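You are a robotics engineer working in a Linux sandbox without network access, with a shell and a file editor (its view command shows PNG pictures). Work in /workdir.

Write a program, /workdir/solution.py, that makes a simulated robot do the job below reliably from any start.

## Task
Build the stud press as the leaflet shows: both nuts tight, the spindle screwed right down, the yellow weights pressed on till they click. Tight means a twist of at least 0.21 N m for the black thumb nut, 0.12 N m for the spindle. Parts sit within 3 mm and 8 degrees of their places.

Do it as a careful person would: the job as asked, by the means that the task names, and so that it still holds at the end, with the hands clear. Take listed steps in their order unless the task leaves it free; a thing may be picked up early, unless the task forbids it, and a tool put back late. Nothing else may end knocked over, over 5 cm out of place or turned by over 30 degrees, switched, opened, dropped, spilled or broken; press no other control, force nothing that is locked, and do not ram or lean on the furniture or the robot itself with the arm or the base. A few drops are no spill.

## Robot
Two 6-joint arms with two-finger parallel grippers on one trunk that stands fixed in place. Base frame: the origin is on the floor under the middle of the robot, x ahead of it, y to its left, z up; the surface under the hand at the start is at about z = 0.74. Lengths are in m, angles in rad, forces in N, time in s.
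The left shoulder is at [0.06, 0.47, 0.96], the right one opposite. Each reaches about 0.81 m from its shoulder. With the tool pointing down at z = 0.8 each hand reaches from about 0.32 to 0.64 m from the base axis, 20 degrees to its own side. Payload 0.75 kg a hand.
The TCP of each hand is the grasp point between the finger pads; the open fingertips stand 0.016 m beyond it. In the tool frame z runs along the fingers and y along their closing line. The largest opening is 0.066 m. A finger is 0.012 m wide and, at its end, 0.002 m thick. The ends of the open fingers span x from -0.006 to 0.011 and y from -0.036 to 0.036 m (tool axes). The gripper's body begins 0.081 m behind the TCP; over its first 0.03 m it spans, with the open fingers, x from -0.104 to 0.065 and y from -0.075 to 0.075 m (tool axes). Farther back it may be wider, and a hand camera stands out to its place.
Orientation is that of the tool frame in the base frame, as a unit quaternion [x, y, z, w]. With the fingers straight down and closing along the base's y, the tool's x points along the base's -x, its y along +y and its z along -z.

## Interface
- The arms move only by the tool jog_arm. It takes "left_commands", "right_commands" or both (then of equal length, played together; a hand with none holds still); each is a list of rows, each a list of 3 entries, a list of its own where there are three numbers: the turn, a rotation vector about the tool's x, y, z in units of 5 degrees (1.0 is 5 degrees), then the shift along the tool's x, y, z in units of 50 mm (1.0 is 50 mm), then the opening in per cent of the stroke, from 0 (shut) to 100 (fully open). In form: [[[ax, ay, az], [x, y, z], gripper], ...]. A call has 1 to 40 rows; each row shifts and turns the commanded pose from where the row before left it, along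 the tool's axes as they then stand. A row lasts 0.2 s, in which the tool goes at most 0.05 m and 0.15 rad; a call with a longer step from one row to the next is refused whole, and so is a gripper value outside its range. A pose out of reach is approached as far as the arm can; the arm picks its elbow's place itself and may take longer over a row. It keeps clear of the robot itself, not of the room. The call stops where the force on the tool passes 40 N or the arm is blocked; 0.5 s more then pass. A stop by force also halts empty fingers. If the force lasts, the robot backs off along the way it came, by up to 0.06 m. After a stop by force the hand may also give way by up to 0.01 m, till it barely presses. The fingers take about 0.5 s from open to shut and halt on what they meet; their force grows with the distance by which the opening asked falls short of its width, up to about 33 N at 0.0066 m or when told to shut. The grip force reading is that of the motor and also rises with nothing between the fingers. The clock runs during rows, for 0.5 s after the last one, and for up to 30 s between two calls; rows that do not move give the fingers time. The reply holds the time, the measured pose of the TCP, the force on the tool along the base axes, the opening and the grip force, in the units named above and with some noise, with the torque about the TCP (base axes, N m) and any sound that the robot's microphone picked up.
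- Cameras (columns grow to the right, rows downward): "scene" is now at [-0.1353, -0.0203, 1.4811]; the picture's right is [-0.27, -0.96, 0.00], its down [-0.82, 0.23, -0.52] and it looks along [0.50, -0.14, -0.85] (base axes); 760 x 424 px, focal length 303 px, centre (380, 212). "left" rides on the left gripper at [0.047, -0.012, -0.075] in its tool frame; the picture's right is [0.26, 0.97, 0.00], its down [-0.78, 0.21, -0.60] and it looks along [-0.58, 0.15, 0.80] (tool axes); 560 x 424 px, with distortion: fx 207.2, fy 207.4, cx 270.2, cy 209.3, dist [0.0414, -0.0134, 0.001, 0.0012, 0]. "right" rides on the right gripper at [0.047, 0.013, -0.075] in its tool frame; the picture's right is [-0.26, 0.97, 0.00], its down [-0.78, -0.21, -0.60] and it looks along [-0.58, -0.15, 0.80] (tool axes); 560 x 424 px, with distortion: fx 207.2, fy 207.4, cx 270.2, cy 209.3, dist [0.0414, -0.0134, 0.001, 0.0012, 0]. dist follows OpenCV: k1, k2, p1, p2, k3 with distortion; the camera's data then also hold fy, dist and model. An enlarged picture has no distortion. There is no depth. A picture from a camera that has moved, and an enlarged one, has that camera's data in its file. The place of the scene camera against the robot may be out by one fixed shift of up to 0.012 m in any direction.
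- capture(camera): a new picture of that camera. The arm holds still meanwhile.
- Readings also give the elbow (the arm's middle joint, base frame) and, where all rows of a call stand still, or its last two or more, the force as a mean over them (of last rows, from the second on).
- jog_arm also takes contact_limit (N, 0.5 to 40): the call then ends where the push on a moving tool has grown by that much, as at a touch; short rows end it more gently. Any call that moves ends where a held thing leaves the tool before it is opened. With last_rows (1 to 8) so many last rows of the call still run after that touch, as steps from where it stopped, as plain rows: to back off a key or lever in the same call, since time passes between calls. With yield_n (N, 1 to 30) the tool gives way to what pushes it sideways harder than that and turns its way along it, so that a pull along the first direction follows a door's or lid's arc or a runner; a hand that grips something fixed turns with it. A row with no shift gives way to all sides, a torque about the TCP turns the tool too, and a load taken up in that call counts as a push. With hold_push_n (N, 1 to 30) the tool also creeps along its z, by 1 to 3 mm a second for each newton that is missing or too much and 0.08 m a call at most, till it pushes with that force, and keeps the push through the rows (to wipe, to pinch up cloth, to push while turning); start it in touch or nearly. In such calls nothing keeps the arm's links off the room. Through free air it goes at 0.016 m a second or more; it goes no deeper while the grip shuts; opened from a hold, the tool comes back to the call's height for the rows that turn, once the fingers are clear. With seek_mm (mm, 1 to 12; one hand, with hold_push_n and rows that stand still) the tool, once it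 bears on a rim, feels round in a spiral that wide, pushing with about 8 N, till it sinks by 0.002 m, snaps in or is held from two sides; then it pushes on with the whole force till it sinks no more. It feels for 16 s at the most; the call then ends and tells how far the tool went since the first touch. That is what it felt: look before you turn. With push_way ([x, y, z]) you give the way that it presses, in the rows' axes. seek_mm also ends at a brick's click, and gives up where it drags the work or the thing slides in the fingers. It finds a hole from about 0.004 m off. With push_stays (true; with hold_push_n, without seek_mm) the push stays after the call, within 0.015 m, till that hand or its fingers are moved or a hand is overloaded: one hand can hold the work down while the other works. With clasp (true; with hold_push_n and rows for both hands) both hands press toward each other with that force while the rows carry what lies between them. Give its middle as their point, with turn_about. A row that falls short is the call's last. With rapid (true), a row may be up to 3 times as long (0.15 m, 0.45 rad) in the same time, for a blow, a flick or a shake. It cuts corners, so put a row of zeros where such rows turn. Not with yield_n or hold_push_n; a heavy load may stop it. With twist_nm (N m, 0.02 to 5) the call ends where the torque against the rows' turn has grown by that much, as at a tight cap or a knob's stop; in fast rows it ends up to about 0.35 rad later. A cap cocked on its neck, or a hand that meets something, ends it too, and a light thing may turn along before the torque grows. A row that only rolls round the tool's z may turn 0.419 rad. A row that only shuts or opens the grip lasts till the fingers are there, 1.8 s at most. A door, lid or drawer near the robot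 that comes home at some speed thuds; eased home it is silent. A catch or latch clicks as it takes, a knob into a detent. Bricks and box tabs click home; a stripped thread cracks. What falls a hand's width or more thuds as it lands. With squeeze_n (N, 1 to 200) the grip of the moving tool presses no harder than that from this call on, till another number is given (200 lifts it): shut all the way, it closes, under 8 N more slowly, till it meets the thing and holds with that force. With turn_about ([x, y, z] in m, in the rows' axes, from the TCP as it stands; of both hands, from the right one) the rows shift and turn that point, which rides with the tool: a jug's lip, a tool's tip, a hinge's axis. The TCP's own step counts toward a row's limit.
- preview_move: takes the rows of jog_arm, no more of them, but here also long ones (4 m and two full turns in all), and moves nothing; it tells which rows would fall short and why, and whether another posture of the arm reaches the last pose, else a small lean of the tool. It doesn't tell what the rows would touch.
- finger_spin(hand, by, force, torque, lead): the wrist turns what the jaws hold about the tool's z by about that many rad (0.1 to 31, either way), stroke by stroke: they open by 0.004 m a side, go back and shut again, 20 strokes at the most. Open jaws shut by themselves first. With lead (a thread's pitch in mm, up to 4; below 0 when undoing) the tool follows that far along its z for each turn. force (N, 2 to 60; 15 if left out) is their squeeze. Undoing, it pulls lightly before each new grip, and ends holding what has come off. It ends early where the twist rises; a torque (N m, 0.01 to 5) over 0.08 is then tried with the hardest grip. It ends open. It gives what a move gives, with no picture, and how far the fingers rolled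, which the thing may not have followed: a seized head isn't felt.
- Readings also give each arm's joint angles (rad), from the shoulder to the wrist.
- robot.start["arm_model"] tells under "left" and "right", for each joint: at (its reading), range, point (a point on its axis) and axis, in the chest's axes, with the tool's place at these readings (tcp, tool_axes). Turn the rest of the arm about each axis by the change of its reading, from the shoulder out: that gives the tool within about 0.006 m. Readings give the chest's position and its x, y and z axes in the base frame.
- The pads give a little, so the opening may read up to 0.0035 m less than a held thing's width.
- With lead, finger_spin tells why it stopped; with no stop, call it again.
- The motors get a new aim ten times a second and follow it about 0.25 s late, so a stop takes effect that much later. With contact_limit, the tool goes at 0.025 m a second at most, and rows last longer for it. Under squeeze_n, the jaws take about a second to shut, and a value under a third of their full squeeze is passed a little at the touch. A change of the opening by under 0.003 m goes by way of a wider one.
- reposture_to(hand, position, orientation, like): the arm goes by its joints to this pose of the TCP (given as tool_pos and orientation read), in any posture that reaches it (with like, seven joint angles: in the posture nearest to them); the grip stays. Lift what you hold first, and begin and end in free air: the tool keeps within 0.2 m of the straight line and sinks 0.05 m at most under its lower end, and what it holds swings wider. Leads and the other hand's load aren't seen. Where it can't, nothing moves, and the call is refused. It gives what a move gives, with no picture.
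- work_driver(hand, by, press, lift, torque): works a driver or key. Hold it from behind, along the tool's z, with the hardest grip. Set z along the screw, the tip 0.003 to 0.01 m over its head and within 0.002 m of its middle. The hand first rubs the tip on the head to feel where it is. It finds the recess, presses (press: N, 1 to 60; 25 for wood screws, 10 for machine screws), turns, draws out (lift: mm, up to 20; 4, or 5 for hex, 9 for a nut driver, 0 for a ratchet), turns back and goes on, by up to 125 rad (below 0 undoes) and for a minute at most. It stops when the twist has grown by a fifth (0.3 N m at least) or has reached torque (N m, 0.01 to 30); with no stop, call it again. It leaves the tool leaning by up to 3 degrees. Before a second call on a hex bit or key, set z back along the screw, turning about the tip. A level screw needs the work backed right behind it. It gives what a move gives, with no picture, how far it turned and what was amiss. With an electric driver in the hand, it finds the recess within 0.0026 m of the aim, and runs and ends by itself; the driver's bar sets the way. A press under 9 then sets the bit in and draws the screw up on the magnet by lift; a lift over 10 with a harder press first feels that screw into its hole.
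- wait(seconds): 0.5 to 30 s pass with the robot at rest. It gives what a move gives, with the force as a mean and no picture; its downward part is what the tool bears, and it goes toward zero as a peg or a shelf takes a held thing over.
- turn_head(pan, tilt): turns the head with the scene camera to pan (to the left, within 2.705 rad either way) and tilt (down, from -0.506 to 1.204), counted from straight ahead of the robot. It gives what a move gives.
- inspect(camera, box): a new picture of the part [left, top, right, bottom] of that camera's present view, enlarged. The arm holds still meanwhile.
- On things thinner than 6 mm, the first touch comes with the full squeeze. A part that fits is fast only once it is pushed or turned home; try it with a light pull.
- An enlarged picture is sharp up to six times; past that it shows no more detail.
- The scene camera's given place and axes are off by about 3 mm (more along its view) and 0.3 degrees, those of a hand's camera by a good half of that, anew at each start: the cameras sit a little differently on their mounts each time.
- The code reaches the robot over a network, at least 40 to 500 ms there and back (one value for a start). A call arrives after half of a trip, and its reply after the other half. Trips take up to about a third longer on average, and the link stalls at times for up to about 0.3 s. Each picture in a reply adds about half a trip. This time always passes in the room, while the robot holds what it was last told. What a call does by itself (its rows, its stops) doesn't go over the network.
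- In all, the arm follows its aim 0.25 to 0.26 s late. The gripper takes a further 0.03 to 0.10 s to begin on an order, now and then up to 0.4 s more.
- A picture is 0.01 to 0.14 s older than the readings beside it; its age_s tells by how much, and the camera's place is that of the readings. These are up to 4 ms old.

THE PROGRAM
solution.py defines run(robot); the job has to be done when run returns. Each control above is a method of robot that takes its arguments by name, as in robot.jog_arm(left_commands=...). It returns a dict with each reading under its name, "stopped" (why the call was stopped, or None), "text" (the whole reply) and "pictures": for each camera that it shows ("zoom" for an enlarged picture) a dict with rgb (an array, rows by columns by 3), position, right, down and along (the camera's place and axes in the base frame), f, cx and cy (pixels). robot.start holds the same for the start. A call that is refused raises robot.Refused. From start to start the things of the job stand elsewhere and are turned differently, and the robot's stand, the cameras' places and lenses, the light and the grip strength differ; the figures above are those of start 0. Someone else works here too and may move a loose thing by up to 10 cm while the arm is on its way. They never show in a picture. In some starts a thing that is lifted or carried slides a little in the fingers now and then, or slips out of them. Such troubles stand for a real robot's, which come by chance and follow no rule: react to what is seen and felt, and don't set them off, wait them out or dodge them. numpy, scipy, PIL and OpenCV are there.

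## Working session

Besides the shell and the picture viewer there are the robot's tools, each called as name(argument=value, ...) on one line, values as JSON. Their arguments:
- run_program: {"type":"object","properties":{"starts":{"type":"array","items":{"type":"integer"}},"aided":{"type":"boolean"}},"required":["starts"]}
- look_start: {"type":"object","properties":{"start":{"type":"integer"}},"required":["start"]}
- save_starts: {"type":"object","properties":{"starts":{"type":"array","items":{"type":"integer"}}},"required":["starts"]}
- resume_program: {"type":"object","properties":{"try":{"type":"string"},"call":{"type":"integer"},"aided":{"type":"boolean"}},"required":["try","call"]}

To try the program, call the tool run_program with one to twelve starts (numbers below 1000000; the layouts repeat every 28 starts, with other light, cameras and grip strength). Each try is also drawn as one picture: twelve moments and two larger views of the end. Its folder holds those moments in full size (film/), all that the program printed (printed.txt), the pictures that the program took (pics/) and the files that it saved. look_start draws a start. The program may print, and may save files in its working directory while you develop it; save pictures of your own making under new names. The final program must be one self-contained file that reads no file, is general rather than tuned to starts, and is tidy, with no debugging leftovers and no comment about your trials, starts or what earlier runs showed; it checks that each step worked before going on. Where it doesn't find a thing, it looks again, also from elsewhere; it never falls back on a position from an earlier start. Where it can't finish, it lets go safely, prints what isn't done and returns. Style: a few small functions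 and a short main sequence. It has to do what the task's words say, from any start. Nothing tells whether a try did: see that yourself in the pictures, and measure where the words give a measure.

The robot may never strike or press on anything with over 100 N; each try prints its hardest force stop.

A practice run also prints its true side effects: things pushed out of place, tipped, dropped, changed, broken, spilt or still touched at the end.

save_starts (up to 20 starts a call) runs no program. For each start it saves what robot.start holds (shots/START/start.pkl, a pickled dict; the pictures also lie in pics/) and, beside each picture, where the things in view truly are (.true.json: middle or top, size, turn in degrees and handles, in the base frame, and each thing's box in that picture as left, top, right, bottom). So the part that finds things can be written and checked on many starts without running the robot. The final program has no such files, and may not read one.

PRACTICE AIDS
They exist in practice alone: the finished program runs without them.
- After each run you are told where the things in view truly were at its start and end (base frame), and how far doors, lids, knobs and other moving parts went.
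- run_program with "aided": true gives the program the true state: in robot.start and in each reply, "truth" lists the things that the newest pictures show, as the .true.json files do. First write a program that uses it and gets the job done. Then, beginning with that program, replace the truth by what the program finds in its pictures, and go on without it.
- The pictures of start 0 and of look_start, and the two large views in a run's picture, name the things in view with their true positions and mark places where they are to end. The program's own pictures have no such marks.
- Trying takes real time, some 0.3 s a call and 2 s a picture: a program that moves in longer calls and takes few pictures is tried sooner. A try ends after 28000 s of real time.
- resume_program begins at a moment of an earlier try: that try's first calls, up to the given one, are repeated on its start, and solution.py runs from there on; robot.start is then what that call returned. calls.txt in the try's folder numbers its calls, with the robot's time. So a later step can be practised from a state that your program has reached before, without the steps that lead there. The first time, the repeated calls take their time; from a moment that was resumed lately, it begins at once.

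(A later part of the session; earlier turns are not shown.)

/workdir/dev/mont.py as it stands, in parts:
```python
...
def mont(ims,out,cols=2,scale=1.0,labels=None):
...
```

```bash
cd /workdir && ls && cat build.sh && wc -l src/* dev/* && cat src/a_math.py src/b_view.py
```

```text
__pycache__
build.sh
dev
ortho.py
pics
runs
sheet.py
shots
solution.py
src
start0
tr.py
#!/bin/bash
# usage: build.sh main_file  -> solution.py
cd /workdir; cat src/[a-y]_*.py "$@" > solution.py; python3 -m py_compile solution.py
    109 src/a_math.py
    144 src/b_view.py
    173 src/c_arm.py
     52 src/d_calib.py
      0 dev/__pycache__
     43 dev/base.py
     71 dev/kin.py
     13 dev/mont.py
     15 dev/plot.py
     14 dev/rec.py
     42 dev/tex.py
     49 dev/tex2.py
     52 dev/x1.py
    777 totalwc: dev/__pycache__: Is a directory
```

```bash
cd /workdir && cat src/c_arm.py src/d_calib.py dev/x1.py dev/rec.py
```

```text
# ---------------------------------------------------------------- the arms

JOINTS = [0, 1, 3, 4, 5, 6]
DEAD_BAND = np.array([6.5, 12, 10, 3, 3.5, 6]) * 1e-3
SAG = np.array([0, -17, -12, 0, 1.5, 0]) * 1e-3
STROKE = 0.066


class Arm:
    """One arm: its kinematics, their calibration, and moves that allow for the joints' friction."""

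    def __init__(self, robot, name):
        self.robot, self.name, self.side = robot, name, 1 if name == "left" else -1
        model, chest = robot.start["arm_model"][name], np.array(robot.start["chest position"])
        self.rest, self.limits = (np.array(model[k])[JOINTS] for k in ("at", "range"))
        self.axes = unit(np.array(model["axis"])[JOINTS])
        self.points = np.array(model["point"])[JOINTS] + chest
        self.rest_tool = pose(model["tcp"] + chest, square_axes(model["tool_axes"]))
        self.read_mount = inverse(self.rest_tool) @ View(robot.start["pictures"][name]).T
        self.mount, self.offsets, self.fix = self.read_mount, np.zeros(6), np.eye(4)
        self.lag, self.opening = SAG.copy(), STROKE
        self.note(robot.start)

    def chain(self, q):
        """The tool pose at the joint angles q, with each joint's axis and a point on it."""
        R, t, axes, points = np.eye(3), np.zeros(3), np.empty((6, 3)), np.empty((6, 3))
        for k in range(6):
            axes[k], points[k] = R @ self.axes[k], R @ self.points[k] + t
            R = R @ rot(self.axes[k] * (q[k] - self.rest[k]))
            t = points[k] - R @ self.points[k]
        return pose(t, R) @ self.rest_tool, axes, points

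    def jacobian(self, q):
        T, axes, points = self.chain(q)
        return T, np.vstack([np.cross(axes, T[:3, 3] - points).T, axes.T])

    def tool_at(self, q):
        return self.fix @ self.chain(q + self.offsets)[0]

    @property
    def tool(self):
        return self.tool_at(self.q)

    def joints_for(self, T, q):
        """The readings near q that put the tool at T, or None if it is out of easy reach."""
        T = inverse(self.fix) @ T
        if norm(carry(T, self.wrist) - self.points[1]) > self.span:
            return None
        for _ in range(25):
            now, J = self.jacobian(q + self.offsets)
            step = np.linalg.solve(J.T @ J + 1e-6 * np.eye(6), J.T @ difference(T, now))
            q = q + step / max(1, abs(step).max() / 0.5)
            if abs(step).max() < 2e-4:
                inside = (q > self.limits[:, 0] + 0.06) & (q < self.limits[:, 1] - 0.06)
                return q if inside.all() and q[4] > 0.2 else None
        return None

    @property
    def wrist(self):
        return carry(inverse(self.rest_tool), self.points[4])

    @property
    def span(self):
        return 0.985 * (norm(self.points[2] - self.points[1]) + norm(self.points[4] - self.points[2]))

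    def joints_behind(self, T, q, turn_noise):
        """Joint readings q, sharpened by the tool pose T that was read with them."""
        now, J = self.jacobian(q)
        weights = np.r_[[1 / 6e-5] * 3, [1 / turn_noise] * 3][:, None] ** 2
        return q + np.linalg.solve(J.T @ (weights * J) + np.eye(6) / 6e-4 ** 2,
                                   (weights * J).T @ difference(T, now))

    def note(self, reply):
        self.reply = reply
        read = pose(self.read("tool_pos"), from_quaternion(self.read("orientation")))
        self.q = self.joints_behind(read, self.read("joint angles")[JOINTS], 7e-4)
        self.gap = float(self.read("finger_gap"))
        return reply

    def read(self, what):
        return np.array(self.reply[f"{self.name}_{what}"])

    def play(self, rows, **options):
        percent = float(np.clip(100 * self.opening / STROKE, 0, 100))
        rows = [[list(turn / (5 * DEG)), list(shift / 0.05), percent] for turn, shift in rows]
        return self.note(self.robot.jog_arm(**{self.name + "_commands": rows}, **options))

    def stand(self, count=1, **options):
        return self.play([(np.zeros(3), np.zeros(3))] * count, **options)

    def follow(self, path, still=0, **options):
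        """Goes through the joint readings in path, leading each joint by its dead band."""
        first, lag, way = self.q, self.lag, np.zeros(6)
        rows, aim, mark = [], self.chain(first + lag)[0], first
        for q in path:
            moving = abs(q - mark) > 6e-4
            way, mark = np.where(moving, np.sign(q - mark), way), np.where(moving, q, mark)
            lag = SAG + way * np.maximum(0.85 * DEAD_BAND, way * (lag - SAG))
            goal = self.chain(q + lag)[0]
            step = difference(goal, aim)
            count = int(max(norm(step[:3]) / 0.049, norm(step[3:]) / 0.149)) + 1
            for _ in range(count):
                rows.append((aim[:3, :3].T @ step[3:] / count, aim[:3, :3].T @ step[:3] / count))
                aim = nudged(aim, step / count)
        rows += [(np.zeros(3), np.zeros(3))] * still
        for begin in range(0, len(rows), 40):
            if self.play(rows[begin:begin + 40], **options)["stopped"]:
                self.lag = SAG.copy()
                return False
        slid = way * (self.q - first) > 1.5e-3
        stuck = np.clip(path[-1] + lag - self.q - SAG, -2.5 * DEAD_BAND, 2.5 * DEAD_BAND)
        self.lag = SAG + np.where(slid, way * DEAD_BAND, stuck)
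        return True

    def line(self, goal, q=None, stride=0.03, end=None):
        """Joint readings for a straight move of the tool from q to goal, or None."""
        q = self.q if q is None else q
        end = self.joints_for(goal, q) if end is None else end
        if end is None:
            return None
        start, first, path = self.tool_at(q)[:3, 3], q, []
        count = int(max(norm(goal[:3, 3] - start) / stride, abs(end - q)[[0, 3, 5]].max() / 0.11,
                        norm(difference(goal, self.tool_at(q))[3:]) / 0.11)) + 1
        for part in np.arange(1, count) / count:
            between = first + part * (end - first)
            q = self.joints_for(pose(start + part * (goal[:3, 3] - start), self.tool_at(between)[:3, :3]), between)
            if q is None:
                return None
            path.append(q)
        return path + [end]

    def move(self, goal, stride=0.03, **options):
        path = self.line(goal, stride=stride)
        if path is None:
            raise Trouble(f"the {self.name} hand can't reach there")
        return self.follow(path, **options)

    def settle(self, goal, across=0.4 * MM, along=1.0 * MM, turn=0.5 * DEG, tries=7):
        """Corrects until the tool is at goal; the light wrist joints take up the last of the error."""
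        for _ in range(tries):
            error = difference(goal, self.tool)
            if norm(error[:2]) < across and abs(error[2]) < along and norm(error[3:]) < turn:
                return True
            J = self.jacobian(self.q)[1]
            scale = np.r_[across, across, along, turn, turn, turn]
            fine = np.r_[0, 0, 0, np.linalg.lstsq(J[:, 3:] / scale[:, None], error / scale, rcond=None)[0]]
            left = (error - J @ fine) / scale
            if max(norm(left[:2]), abs(left[2]), norm(left[3:])) < 0.8:
                self.follow([self.q + fine])
            elif not self.move(goal):
                return False
        return False

    def grip(self, opening, **options):
        self.opening = opening
        return self.stand(**options)

    def snap(self):
        """A picture of the hand camera, posed by the calibrated arm, and the joint readings with it."""
        view = View(self.robot.capture(camera=self.name)["pictures"][self.name])
        self.q = self.joints_behind(view.T @ inverse(self.read_mount), self.q, 1e-4)
        view.T = self.chain(self.q + self.offsets)[0] @ self.mount
        return view

    def look(self, bench):
        view = self.snap()
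        expected = view.T
        if not bench.locate(view, [5]):
            view.T = expected
        self.fix = view.T @ inverse(expected)
        return view


# ---------------------------------------------------------------- calibration

def scene_view(robot, wide, point, width=128):
    """An enlarged scene picture round a point, posed like the wide view."""
    middle = np.clip(wide.project(point), [width / 2, width * 0.28], wide.size - [width / 2, width * 0.28])
    box = np.r_[middle - [width / 2, width * 0.28], middle + [width / 2, width * 0.28]]
    view = View(robot.inspect(camera="scene", box=[int(v) for v in box])["pictures"]["zoom"])
    view.T = wide.T
    return view


def scene_tiles(robot, wide):
    spots = [(0.64, y) for y in (0.5, 0.17, -0.16, -0.49)] + [(0.34, y) for y in (0.54, 0.27, 0, -0.27, -0.54)]
    return [scene_view(robot, wide, (x, y, BENCH + 0.01)) for x, y in spots]


def calibration_poses(arm):
    """Hand poses high over the bench that differ in place, roll and lean."""
    spots = [(0.33, 0.33, 0.00, 1.0, 0.0, 0.0), (0.43, 0.36, 0.00, -0.9, 0.0, -0.3),
             (0.44, 0.20, 0.02, -1.9, -0.3, -0.1), (0.33, 0.06, 0.00, -1.0, 0.0, 0.0),
             (0.31, 0.13, 0.01, 0.6, 0.35, 0.1), (0.36, 0.24, 0.02, 1.9, 0.0, 0.15)]
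    s = arm.side
    return [pointing_down((x, s * y, BENCH + 0.21 + z), s * yaw, (s * a, b)) for x, y, z, yaw, a, b in spots]


def calibrate(arms, wide, shots):
    """Fits the scene camera's pose and each arm's joint offsets and camera mount to the shots."""
    spread = np.r_[[10 * MM] * 3, [0.3 * DEG] * 3,
                   np.tile(np.r_[[1 * DEG] * 3, [3 * DEG] * 3, [1.7 * MM] * 3, [0.17 * DEG] * 3], 2),
                   np.tile(np.r_[[0.2 * MM] * 3, [0.04 * DEG] * 3], len(shots))]
    pairs = [(rays[::len(rays) // 50 + 1], carry(inverse(wide.T), points)[::len(rays) // 50 + 1])
             for _, _, rays, points in shots]

    def arm_terms(x, arm):
        terms = x[6 + 12 * arms.index(arm):]
        return terms[:6], nudged(arm.read_mount, terms[6:12])

    def misses(scaled):
        x, found = scaled * spread, [scaled]
        scene = nudged(wide.T, x[:6])
        for k, ((arm, q, _, _), (rays, scene_rays)) in enumerate(zip(shots, pairs)):
            offsets, mount = arm_terms(x, arm)
            camera = nudged(arm.chain(q + offsets)[0] @ mount, x[30 + 6 * k:36 + 6 * k])
            found.append((on_bench(camera, rays) - on_bench(scene, scene_rays))[:, :2].ravel() / (0.3 * MM))
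        return np.concatenate(found)

    x = least_squares(misses, np.zeros(len(spread)), max_nfev=5, method="trf", x_scale=30.0).x * spread
    wide.T = nudged(wide.T, x[:6])
    for arm in arms:
        arm.offsets, arm.mount = arm_terms(x, arm)


import sys,os,time,pickle; sys.path.insert(0,'/workdir/dev')
from rec import Rec
def setup(robot):
    arms=[Arm(robot,'left'),Arm(robot,'right')]
    park=lambda a: pointing_down((0.24,a.side*0.47,1.10))
    for a in arms: a.move(raised(a.tool,0.05)); a.move(park(a),stride=0.045)
    robot.turn_head(pan=0,tilt=0.9)
    wide=View(robot.capture(camera='scene')['pictures']['scene'])
    tiles=scene_tiles(robot,wide); t=time.process_time()
    bench=BenchMap(tiles); shots=[]
    for a in arms:
        for T in calibration_poses(a):
            a.move(T,stride=0.045,still=2); v=a.snap(); f=bench.locate(v,[45,12,5])
            if f: shots.append((a,a.q,*f))
            else: print('no fix')
        a.move(park(a),stride=0.045)
    T0=wide.T; calibrate(arms,wide,shots)
    for v in tiles: v.T=wide.T
    bench=BenchMap(tiles)
    d=difference(wide.T,T0); print('scene',d[:3]/MM,d[3:]/DEG,'cpu',time.process_time()-t)
    for a in arms: print(a.offsets/DEG,difference(a.mount,a.read_mount)[:3]/MM)
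    return arms,wide,tiles,bench,park
def run(robot):
    robot=Rec(robot)
    arms,wide,tiles,bench,park=setup(robot)
    out=[('scene',v.__dict__) for v in tiles]
    for a in arms:
        for nm,L in list(robot.truth.items()):
            for t in L:
                c=np.array(t['centre'])
                if (c[1]*a.side<0 and nm!='press bed') or 'section' in nm: continue
                for yaw in (-0.9,0.3):
                    for tl in (0,0.3):
                        away=unit(np.r_[c[:2]-a.points[1][:2],0]); tv=np.cross(away,EZ)[:2]*tl
                        T=pointing_down(np.r_[c[:2],t['foot_top_z'][1]+0.045],yaw-a.side*0.4,tv)
                        hi=pose(np.r_[c[:2]-away[:2]*tl*0.2,max(0.95,T[2,3])],T[:3,:3])
                        if a.line(hi) is not None and a.joints_for(T,a.line(hi)[-1]) is not None: break
                    else: continue
                    n=len(robot.log)
                    a.move(hi,stride=0.045); a.move(T); e0=difference(T,a.tool); ok=a.settle(T); e=difference(T,a.tool)
                    v=a.look(bench); fx=difference(a.tool,a.chain(a.q+a.offsets)[0])
                    print(nm[:12],'first',e0[:3]/MM,'calls',len(robot.log)-n-3,ok,e[:3]/MM,e[3:]/DEG,'fix',fx[:3]/MM,fx[3:]/DEG)
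                    out.append((nm,v.__dict__))
                    if nm!='press bed':
                        u,w_=v.project(c); w=int(np.clip(max(t['size'])*1500,50,130))
                        try:
                            z=View(robot.inspect(camera=a.name,box=[max(0,int(u-w)),max(0,int(w_-w*.75)),int(u+w),int(max(w_+w*.75,w*1.5))])['pictures']['zoom']); z.T=v.T; out.append((nm+' zoom',z.__dict__))
                        except robot.Refused as e: print(e)
                    a.move(hi)
        a.move(park(a),stride=0.045)
    pickle.dump((out,robot.truth),open('views.pkl','wb')); robot.save()
import pickle,time,numpy as np
np.set_printoptions(precision=2,suppress=True,linewidth=170)
class Rec:
    """logs all calls"""
    def __init__(s,robot): s._r=robot; s.start=robot.start; s.Refused=robot.Refused; s.log=[('start',{},robot.start)]; s.truth={}; s._t(robot.start)
    def _t(s,r):
        for t in r.get('truth',[]):
            L=s.truth.setdefault(t['name'],[])
            L[:]=[u for u in L if np.hypot(*(np.array(u['centre'])-t['centre'])[:2])>0.012]+[t]
    def __getattr__(s,n):
        def f(**k):
            r=getattr(s._r,n)(**k); s.log.append((n,k,r)); s._t(r); return r
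        return f
    def save(s): pickle.dump(s.log,open('log.pkl','wb'))
```

```bash
cd /workdir && cat src/a_math.py src/b_view.py; cat dev/mont.py tr.py; ls start0/pics pics | head -60
```

```text
"""Builds the stud press of the leaflet with both arms.

The grain of the bench, mapped once by the scene camera, is the reference by which the hand
cameras find where the hands truly are. Parts are found by colour, measured by fitting their
edges, and looked at again before each grip, in the fingers, and after each fitting.
"""
import itertools

import cv2
import numpy as np
from scipy.optimize import least_squares

cv2.setNumThreads(1)
MM = 0.001
DEG = np.pi / 180
BENCH = 0.74
EX, EY, EZ = np.eye(3)


class Trouble(Exception):
    """A step did not work."""


# ---------------------------------------------------------------- poses (4 x 4 matrices)

def rot(vector):
    return cv2.Rodrigues(np.asarray(vector, float))[0]


def rotvec(R):
    skew = np.array([R[2, 1] - R[1, 2], R[0, 2] - R[2, 0], R[1, 0] - R[0, 1]]) / 2
    sine, cosine = np.linalg.norm(skew), (np.trace(R) - 1) / 2
    if cosine < -0.9:
        return cv2.Rodrigues(np.ascontiguousarray(R))[0].ravel()
    return skew * (np.arctan2(sine, cosine) / sine if sine > 1e-9 else 1)


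def pose(position=(0, 0, 0), R=None):
    T = np.eye(4)
    T[:3, 3] = position
    if R is not None:
        T[:3, :3] = R
    return T


def turned(axis, angle):
    return pose(R=rot(np.asarray(axis) * angle))


def upright(x, y, z=BENCH, yaw=0.0):
    return pose((x, y, z), rot(EZ * yaw))


def inverse(T):
    return pose(-T[:3, :3].T @ T[:3, 3], T[:3, :3].T)


def carry(T, points):
    return np.asarray(points) @ T[:3, :3].T + T[:3, 3]


def nudged(T, step):
    """T shifted by step[:3] and turned by step[3:] about its own origin, in base axes."""
    return pose(T[:3, 3] + step[:3], rot(step[3:]) @ T[:3, :3])


def difference(A, B):
    """The step that takes B to A."""
    return np.r_[A[:3, 3] - B[:3, 3], rotvec(A[:3, :3] @ B[:3, :3].T)]


def raised(T, height):
    return pose(T[:3, 3] + EZ * height, T[:3, :3])


def unit(v):
    return v / np.maximum(np.linalg.norm(v, axis=-1, keepdims=True), 1e-12)


def norm(v):
    return float(np.linalg.norm(v))


def heading(T):
    return float(np.arctan2(T[1, 0], T[0, 0]))


def lean(T):
    return float(np.arccos(np.clip(T[2, 2], -1, 1)))


def wrapped(angle, period=2 * np.pi):
    return (angle + period / 2) % period - period / 2


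def square_axes(columns):
    u, _, vt = np.linalg.svd(np.column_stack(columns))
    return u @ vt


def from_quaternion(q):
    q = np.asarray(q, float)
    return rot(unit(q[:3]) * 2 * np.arctan2(norm(q[:3]), q[3]))


def pointing_down(position, yaw=0.0, tilt=(0, 0)):
    """A tool pose with the fingers down, then leant by the horizontal rotation vector tilt."""
    return pose(position, rot([*tilt, 0]) @ rot(EZ * yaw) @ np.diag([-1.0, 1, -1]))


# ---------------------------------------------------------------- pictures and the bench map

class View:
    """A picture with its lens and its camera pose T."""

    def __init__(self, picture):
        self.rgb = np.ascontiguousarray(picture["rgb"])
        self.T = pose(picture["position"], square_axes([picture[k] for k in ("right", "down", "along")]))
        self.focal = np.array([picture["f"], picture.get("fy", picture["f"])])
        self.centre = np.array([picture["cx"], picture["cy"]])
        self.dist = np.array(picture.get("dist", np.zeros(5)), float)
        self.size = np.array(self.rgb.shape[1::-1])
        self.blocked = np.zeros(self.rgb.shape[:2], np.uint8)

    @property
    def eye(self):
        return self.T[:3, 3]

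    def project(self, points):
        local = (np.asarray(points) - self.eye) @ self.T[:3, :3]
        depth = np.maximum(local[..., 2], 1e-4)
        x, y = (np.clip(local[..., k] / depth, -1.6, 1.6) for k in (0, 1))
        if self.dist.any():
            k1, k2, p1, p2, k3 = self.dist
            r2 = x * x + y * y
            gain = 1 + r2 * (k1 + r2 * (k2 + r2 * k3))
            x, y = (x * gain + 2 * p1 * x * y + p2 * (r2 + 2 * x * x),
                    y * gain + 2 * p2 * x * y + p1 * (r2 + 2 * y * y))
        return np.stack([x, y], -1) * self.focal + self.centre

    def shows(self, pixels, margin=2):
        inside = ((pixels >= margin) & (pixels <= self.size - 1 - margin)).all(-1)
        return inside & (sample(self.blocked, pixels, cv2.INTER_NEAREST) == 0)


def sample(image, pixels, method=cv2.INTER_LINEAR):
    pixels = np.asarray(pixels, np.float32)
    if pixels.size == 0:
        return np.zeros(pixels.shape[:-1] + image.shape[2:], image.dtype)
    where = pixels if pixels.ndim == 3 else pixels.reshape(1, -1, 2)
    return cv2.remap(image, where, None, method).reshape(pixels.shape[:-1] + image.shape[2:])


def blur(image, sigma):
    return cv2.GaussianBlur(image, (0, 0), sigma)


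def on_bench(T, rays):
    """Where rays (camera axes) from the camera pose T meet the bench."""
    rays = rays @ T[:3, :3].T
    return T[:3, 3] + rays * (BENCH - T[2, 3]) / rays[..., 2:]


def is_green(rgb):
    r, g, b = cv2.split(blur(rgb, 1).astype(np.float32) + 3)
    return (g > 0.97 * r) & (g > 1.12 * b) & (g > 30)


def peak_offset(a, b, c):
    return 0.5 * (a - c) / np.minimum(a - 2 * b + c, -1e-9)


class BenchMap:
    """The grain of the bench top, at one cell a millimetre."""
    CORNER, CELLS, PATCH = np.array([0.10, -0.72]), (720, 1440), 17

    def __init__(self, views):
        rows, columns = np.meshgrid(*map(np.arange, self.CELLS), indexing="ij")
        self.points = np.dstack([self.CORNER[0] + rows * MM, self.CORNER[1] + columns * MM,
                                 np.full(self.CELLS, BENCH)]).astype(np.float32)
        self.grain, seen = np.zeros(self.CELLS, np.float32), np.zeros(self.CELLS, np.float32)
        for view in views:
            middle = on_bench(view.T, np.r_[(view.size / 2 - view.centre) / view.focal, 1])
            window = self.window(middle, 0.3)
            grain, mask = self.flatten(view, window)
            self.grain[window] += grain
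            seen[window] += mask
        self.grain /= np.maximum(seen, 1)
        self.bare = seen > 0

    def cell(self, point):
        return np.round((np.asarray(point)[..., :2] - self.CORNER) / MM).astype(int)

    def window(self, point, reach):
        return tuple(slice(int(np.clip(c - reach / MM, 0, n - 9)), int(np.clip(c + reach / MM, 9, n)))
                     for c, n in zip(self.cell(point), self.CELLS))

    def flatten(self, view, window):
        pixels = view.project(self.points[window])
        green = (is_green(view.rgb) & (view.blocked == 0)).astype(np.uint8)
        mask = sample(cv2.erode(green, np.ones((5, 5), np.uint8), borderValue=0), pixels, cv2.INTER_NEAREST)
        mask = mask.astype(np.float32)
        shade = sample(np.log(view.rgb.sum(-1, dtype=np.float32) + 10), pixels)

        def mean(values, sigma):
            return blur(values * mask, sigma) / (blur(mask, sigma) + 1e-6)

        grain = (mean(shade, 0.9) - mean(shade, 3.5)) * mask
        return grain / np.sqrt(mean(grain * grain, 8) + 1e-5), mask

    def matches(self, view, search):
        """Rays of the view (camera axes) and the points of the map that they show."""
        window = self.window(view.eye, min(1.5 * (view.eye[2] - BENCH), 0.36))
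        grain, mask = self.flatten(view, window)
        half, wide = self.PATCH, self.PATCH + search
        usable = cv2.blur(mask * self.bare[window], (2 * half + 1,) * 2)[half:-half:12, half:-half:12] > 0.6
        spots = np.argwhere(usable) * 12 + half
        seen, mapped = [], []
        for i, j in spots[::len(spots) // 150 + 1]:
            row, column = i + window[0].start, j + window[1].start
            if min(row, column, self.CELLS[0] - 1 - row, self.CELLS[1] - 1 - column) < wide:
                continue
            fit = cv2.matchTemplate(self.grain[row - wide:row + wide + 1, column - wide:column + wide + 1],
                                    grain[i - half:i + half + 1, j - half:j + half + 1], cv2.TM_CCOEFF_NORMED)
            _, best, _, (b, a) = cv2.minMaxLoc(fit)
            if best > 0.4 and 0 < min(a, b) and max(a, b) < 2 * search:
                shift = [a + peak_offset(*fit[a - 1:a + 2, b]) - search,
                         b + peak_offset(*fit[a, b - 1:b + 2]) - search, 0]
                seen.append(self.points[row, column])
                mapped.append(seen[-1] + np.array(shift) * MM)
        if len(seen) < 15:
            return None
        seen, mapped = np.array(seen, float), np.array(mapped, float)
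        _, agree = cv2.findHomography(seen[:, :2] / MM, mapped[:, :2] / MM, cv2.RANSAC, 1 + search / 40)
        if agree is None or agree.sum() < max(15, 0.3 * len(seen)):
            return None
        agree = agree.ravel() > 0
        return carry(inverse(view.T), seen[agree]), mapped[agree]

    def locate(self, view, searches):
        """Corrects the view's pose by the grain and gives the matches, or None if too few show."""
        for search in searches:
            found = self.matches(view, search)
            if found is None:
                return None
            rays, points = found
            trust = np.r_[[1 / MM] * 3, [4 / DEG] * 3] * (0.5 if search < 10 else 0.005)
            step = least_squares(
                lambda s: np.r_[(on_bench(nudged(view.T, s), rays) - points)[:, :2].ravel() / MM, s * trust],
                np.zeros(6), x_scale=MM, loss="soft_l1", f_scale=0.4, max_nfev=8).x
            view.T = nudged(view.T, step)
        return found

import sys,cv2,numpy as np
def mont(ims,out,cols=2,scale=1.0,labels=None):
    ims=[cv2.imread(i) if isinstance(i,str) else np.ascontiguousarray(i[...,::-1]) for i in ims]
    if labels:
        for m,l in zip(ims,labels): cv2.putText(m,str(l),(4,18),0,0.6,(0,255,255),2)
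    h=max(i.shape[0] for i in ims); w=max(i.shape[1] for i in ims)
    rows=(len(ims)+cols-1)//cols
    W=np.zeros((h*rows,w*cols,3),np.uint8)
    for k,m in enumerate(ims): W[k//cols*h:k//cols*h+m.shape[0],k%cols*w:k%cols*w+m.shape[1]]=m
    if scale!=1: W=cv2.resize(W,None,fx=scale,fy=scale,interpolation=cv2.INTER_AREA)
    cv2.imwrite(out,W)
if __name__=='__main__':
    mont(sys.argv[3:],'/workdir/pics/m.png',int(sys.argv[1]),float(sys.argv[2]),[s.split('/')[-1][:-4] for s in sys.argv[3:]])
import json,glob,sys,pickle
def things(s):
    T=[]
    for f in sorted(glob.glob(f'shots/{s}/pics/*.true.json')):
        for t in json.load(open(f))['things']:
            if not any(u['name']==t['name'] and u['centre']==t['centre'] for u in T): T.append(t)
    return T
if __name__=='__main__':
  for nm in ['press bed','spindle','steel punch die','black anvil die','ram plate','blue cross bar','white fence bar']:
    print(nm)
    for s in range(int(sys.argv[1]),int(sys.argv[2])):
        for t in things(s):
            if t['name']==nm: print('  ',s,t['centre'],t['yaw'],t['tilt'],t['foot_top_z'], {k:v for k,v in t.items() if k not in('name','centre','yaw','tilt','foot_top_z','box','size')} or '')
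pics:
leaf0.png
leaf1.png
m.png
o.png
o1.png
o2.png
sheet.png

start0/pics:
000_left.json
000_left.png
000_right.json
000_right.png
000_scene.json
000_scene.png
```

View /workdir/pics/leaf0.png

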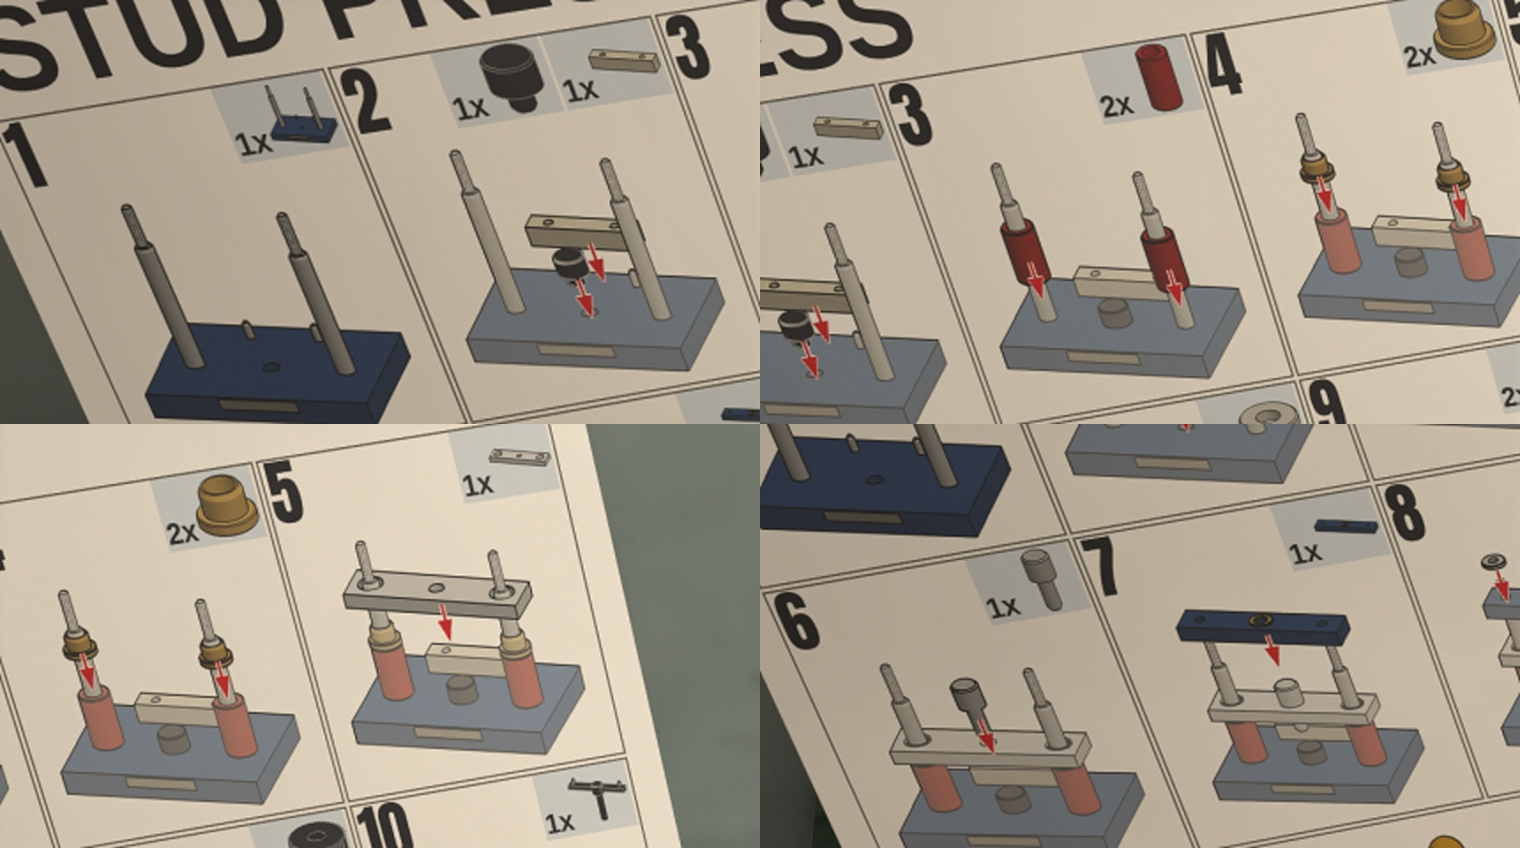

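View /workdir/start0/pics/000_scene.png

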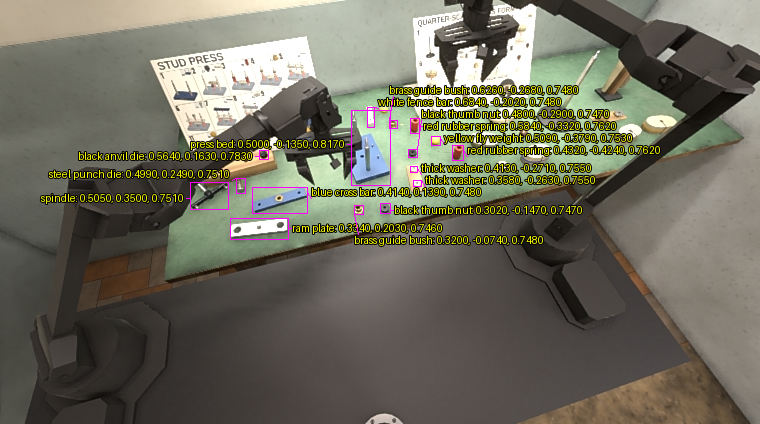

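```bash
cd /workdir && python3 -c "
import pickle,numpy as np
V,T=pickle.load(open('runs/009_start13/views.pkl','rb'))
for i,(n,v) in enumerate(V): print(i,n,v['rgb'].shape,v['focal'].round(0),v['T'][:3,3].round(3))
for k,L in T.items():
  for t in L: print(k,t['centre'],t['size'],t['yaw'],t['tilt'],t['foot_top_z'])
"
```

```text
0 scene (424, 760, 3) [1526. 1526.] [-0.132 -0.013  1.491]
1 scene (424, 760, 3) [1526. 1526.] [-0.132 -0.013  1.491]
2 scene (424, 760, 3) [1526. 1526.] [-0.132 -0.013  1.491]
3 scene (424, 760, 3) [1526. 1526.] [-0.132 -0.013  1.491]
4 scene (424, 760, 3) [1526. 1526.] [-0.132 -0.013  1.491]
5 scene (424, 760, 3) [1539. 1539.] [-0.132 -0.013  1.491]
6 scene (424, 760, 3) [1539. 1539.] [-0.132 -0.013  1.491]
7 scene (424, 760, 3) [1539. 1539.] [-0.132 -0.013  1.491]
8 scene (424, 760, 3) [1539. 1539.] [-0.132 -0.013  1.491]
9 press bed (424, 560, 3) [207. 207.] [0.359 0.071 0.998]
10 press bed (424, 560, 3) [207. 207.] [0.337 0.025 1.005]
11 black anvil die (424, 560, 3) [207. 207.] [0.463 0.232 0.917]
12 black anvil die zoom (420, 560, 3) [1164. 1164.] [0.463 0.232 0.917]
13 black anvil die (424, 560, 3) [207. 207.] [0.44  0.185 0.919]
14 black anvil die zoom (420, 560, 3) [1163. 1163.] [0.44  0.185 0.919]
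15 white fence bar (424, 560, 3) [207. 207.] [0.247 0.135 0.878]
16 white fence bar zoom (420, 560, 3) [467. 467.] [0.247 0.135 0.878]
17 white fence bar (424, 560, 3) [207. 207.] [0.225 0.086 0.878]
18 white fence bar zoom (420, 560, 3) [467. 467.] [0.225 0.086 0.878]
19 ram plate (424, 560, 3) [207. 207.] [0.29  0.48  0.875]
20 ram plate zoom (420, 560, 3) [453. 453.] [0.29  0.48  0.875]
21 ram plate (424, 560, 3) [207. 207.] [0.269 0.429 0.875]
22 ram plate zoom (420, 560, 3) [453. 453.] [0.269 0.429 0.875]
23 ram plate (424, 560, 3) [207. 207.] [0.303 0.469 0.874]
24 ram plate zoom (420, 560, 3) [453. 453.] [0.303 0.469 0.874]
25 ram plate (424, 560, 3) [207. 207.] [0.28  0.421 0.875]
26 ram plate zoom (420, 560, 3) [453. 453.] [0.28  0.421 0.875]
27 ram plate (424, 560, 3) [207. 207.] [0.331 0.453 0.873]
28 ram plate zoom (420, 560, 3) [453. 453.] [0.331 0.453 0.873]
29 ram plate (424, 560, 3) [207. 207.] [0.31  0.404 0.873]
30 ram plate zoom (420, 560, 3) [453. 453.] [0.31  0.404 0.873]
31 steel punch die (424, 560, 3) [207. 207.] [0.404 0.274 0.888]
32 steel punch die zoom (420, 560, 3) [778. 778.] [0.404 0.274 0.888]
33 steel punch die (424, 560, 3) [207. 207.] [0.383 0.226 0.888]
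34 steel punch die zoom (420, 560, 3) [778. 778.] [0.383 0.226 0.888]
35 blue cross bar (424, 560, 3) [207. 207.] [0.324 0.325 0.878]
36 blue cross bar zoom (420, 560, 3) [453. 453.] [0.324 0.325 0.878]
37 blue cross bar (424, 560, 3) [207. 207.] [0.303 0.277 0.877]
38 blue cross bar zoom (420, 560, 3) [453. 453.] [0.303 0.277 0.877]
39 spindle (424, 560, 3) [207. 207.] [0.461 0.374 0.95 ]
40 spindle zoom (420, 560, 3) [453. 453.] [0.461 0.374 0.95 ]
41 spindle (424, 560, 3) [207. 207.] [0.44  0.324 0.95 ]
42 spindle zoom (420, 560, 3) [452. 452.] [0.44  0.324 0.95 ]
43 press bed (424, 560, 3) [207. 207.] [0.35  0.027 1.011]
44 press bed (424, 560, 3) [207. 207.] [ 0.342 -0.02   1.001]
45 red rubber spring (424, 560, 3) [207. 207.] [ 0.368 -0.222  0.907]
46 red rubber spring zoom (420, 560, 3) [870. 870.] [ 0.368 -0.222  0.907]
47 red rubber spring (424, 560, 3) [207. 207.] [ 0.357 -0.276  0.905]
48 red rubber spring zoom (420, 560, 3) [870. 870.] [ 0.357 -0.276  0.905]
49 red rubber spring (424, 560, 3) [207. 207.] [ 0.392 -0.163  0.906]
50 red rubber spring zoom (420, 560, 3) [870. 870.] [ 0.392 -0.163  0.906]
51 red rubber spring (424, 560, 3) [207. 207.] [ 0.382 -0.215  0.906]
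52 red rubber spring zoom (420, 560, 3) [870. 870.] [ 0.382 -0.215  0.906]
53 brass guide bush (424, 560, 3) [207. 207.] [ 0.29  -0.261  0.878]
54 brass guide bush zoom (420, 560, 3) [1163. 1163.] [ 0.29  -0.261  0.878]
55 brass guide bush (424, 560, 3) [207. 207.] [ 0.277 -0.315  0.878]
56 brass guide bush zoom (420, 560, 3) [1163. 1163.] [ 0.277 -0.315  0.878]
57 brass guide bush (424, 560, 3) [207. 207.] [ 0.482 -0.2    0.879]
58 brass guide bush zoom (420, 560, 3) [1164. 1164.] [ 0.482 -0.2    0.879]
59 brass guide bush (424, 560, 3) [207. 207.] [ 0.471 -0.252  0.878]
60 brass guide bush zoom (420, 560, 3) [1163. 1163.] [ 0.471 -0.252  0.878]
61 thick washer (424, 560, 3) [207. 207.] [ 0.218 -0.204  0.878]
62 thick washer zoom (420, 560, 3) [1163. 1163.] [ 0.218 -0.204  0.878]
63 thick washer (424, 560, 3) [207. 207.] [ 0.208 -0.257  0.878]
64 thick washer zoom (420, 560, 3) [1163. 1163.] [ 0.208 -0.257  0.878]
65 thick washer (424, 560, 3) [207. 207.] [ 0.272 -0.19   0.879]
66 thick washer zoom (420, 560, 3) [1163. 1163.] [ 0.272 -0.19   0.879]
67 thick washer (424, 560, 3) [207. 207.] [ 0.262 -0.243  0.878]
68 thick washer zoom (420, 560, 3) [1163. 1163.] [ 0.262 -0.243  0.878]
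69 black thumb nut (424, 560, 3) [207. 207.] [ 0.29  -0.086  0.876]
70 black thumb nut zoom (420, 560, 3) [1163. 1163.] [ 0.29  -0.086  0.876]
71 black thumb nut (424, 560, 3) [207. 207.] [ 0.281 -0.139  0.875]
72 black thumb nut zoom (420, 560, 3) [1163. 1163.] [ 0.281 -0.139  0.875]
73 black thumb nut (424, 560, 3) [207. 207.] [ 0.41  -0.097  0.875]
74 black thumb nut zoom (420, 560, 3) [1163. 1163.] [ 0.41  -0.097  0.875]
75 black thumb nut (424, 560, 3) [207. 207.] [ 0.401 -0.148  0.876]
76 black thumb nut zoom (420, 560, 3) [1163. 1163.] [ 0.401 -0.148  0.876]
77 yellow fly weight (424, 560, 3) [207. 207.] [ 0.431 -0.285  0.887]
78 yellow fly weight zoom (420, 560, 3) [1163. 1163.] [ 0.431 -0.285  0.887]
79 yellow fly weight (424, 560, 3) [207. 207.] [ 0.419 -0.337  0.887]
80 yellow fly weight zoom (420, 560, 3) [1163. 1163.] [ 0.419 -0.337  0.887]
press bed [0.397, 0.015, 0.817] [0.17, 0.108, 0.154] 113.0 0 [0.74, 0.894]
black anvil die [0.487, 0.193, 0.783] [0.024, 0.024, 0.025] -90.0 0 [0.771, 0.796]
white fence bar [0.273, 0.095, 0.748] [0.084, 0.018, 0.016] 98.0 0 [0.74, 0.756]
ram plate [0.312, 0.439, 0.746] [0.152, 0.038, 0.012] -6.0 0 [0.74, 0.752]
ram plate [0.328, 0.429, 0.746] [0.152, 0.038, 0.012] -6.0 0 [0.74, 0.753]
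ram plate [0.356, 0.413, 0.746] [0.152, 0.038, 0.012] -5.0 0 [0.74, 0.752]
steel punch die [0.43, 0.234, 0.751] [0.022, 0.022, 0.05] -88.0 90 [0.736, 0.766]
blue cross bar [0.35, 0.286, 0.748] [0.152, 0.032, 0.016] -89.0 0 [0.74, 0.756]
red rubber spring [0.401, -0.257, 0.762] [0.026, 0.026, 0.045] -158.0 0 [0.74, 0.785]
red rubber spring [0.425, -0.197, 0.762] [0.026, 0.026, 0.045] 113.0 0 [0.74, 0.785]
brass guide bush [0.321, -0.296, 0.748] [0.027, 0.027, 0.017] -115.0 0 [0.74, 0.757]
brass guide bush [0.515, -0.233, 0.748] [0.027, 0.027, 0.017] 81.0 0 [0.74, 0.757]
thick washer [0.251, -0.238, 0.755] [0.022, 0.022, 0.004] -77.0 0 [0.753, 0.757]
thick washer [0.305, -0.225, 0.755] [0.022, 0.022, 0.004] -77.0 0 [0.753, 0.757]
black thumb nut [0.323, -0.12, 0.747] [0.028, 0.028, 0.014] -137.0 0 [0.74, 0.754]
black thumb nut [0.444, -0.13, 0.747] [0.028, 0.028, 0.014] 48.0 0 [0.74, 0.754]
spindle [0.487, 0.333, 0.787] [0.116, 0.022, 0.083] 0.0 0 [0.746, 0.829]
yellow fly weight [0.463, -0.319, 0.753] [0.03, 0.03, 0.026] -62.0 0 [0.74, 0.766]
```

```bash
cd /workdir && cat > dev/see.py <<'E'
import sys,pickle; sys.path.insert(0,'/workdir/dev')
from mont import mont
V,T=pickle.load(open(sys.argv[1],'rb'))
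idx=[int(a) for a in sys.argv[3:]]
mont([V[i][1]['rgb'] for i in idx],'pics/m.png',int(sys.argv[2]),1.0,[f'{i} {V[i][0]}' for i in idx])
E
python3 dev/see.py runs/009_start13/views.pkl 3 9 43 14 11 18 30 32 36 40
```

```text
(no output)
```

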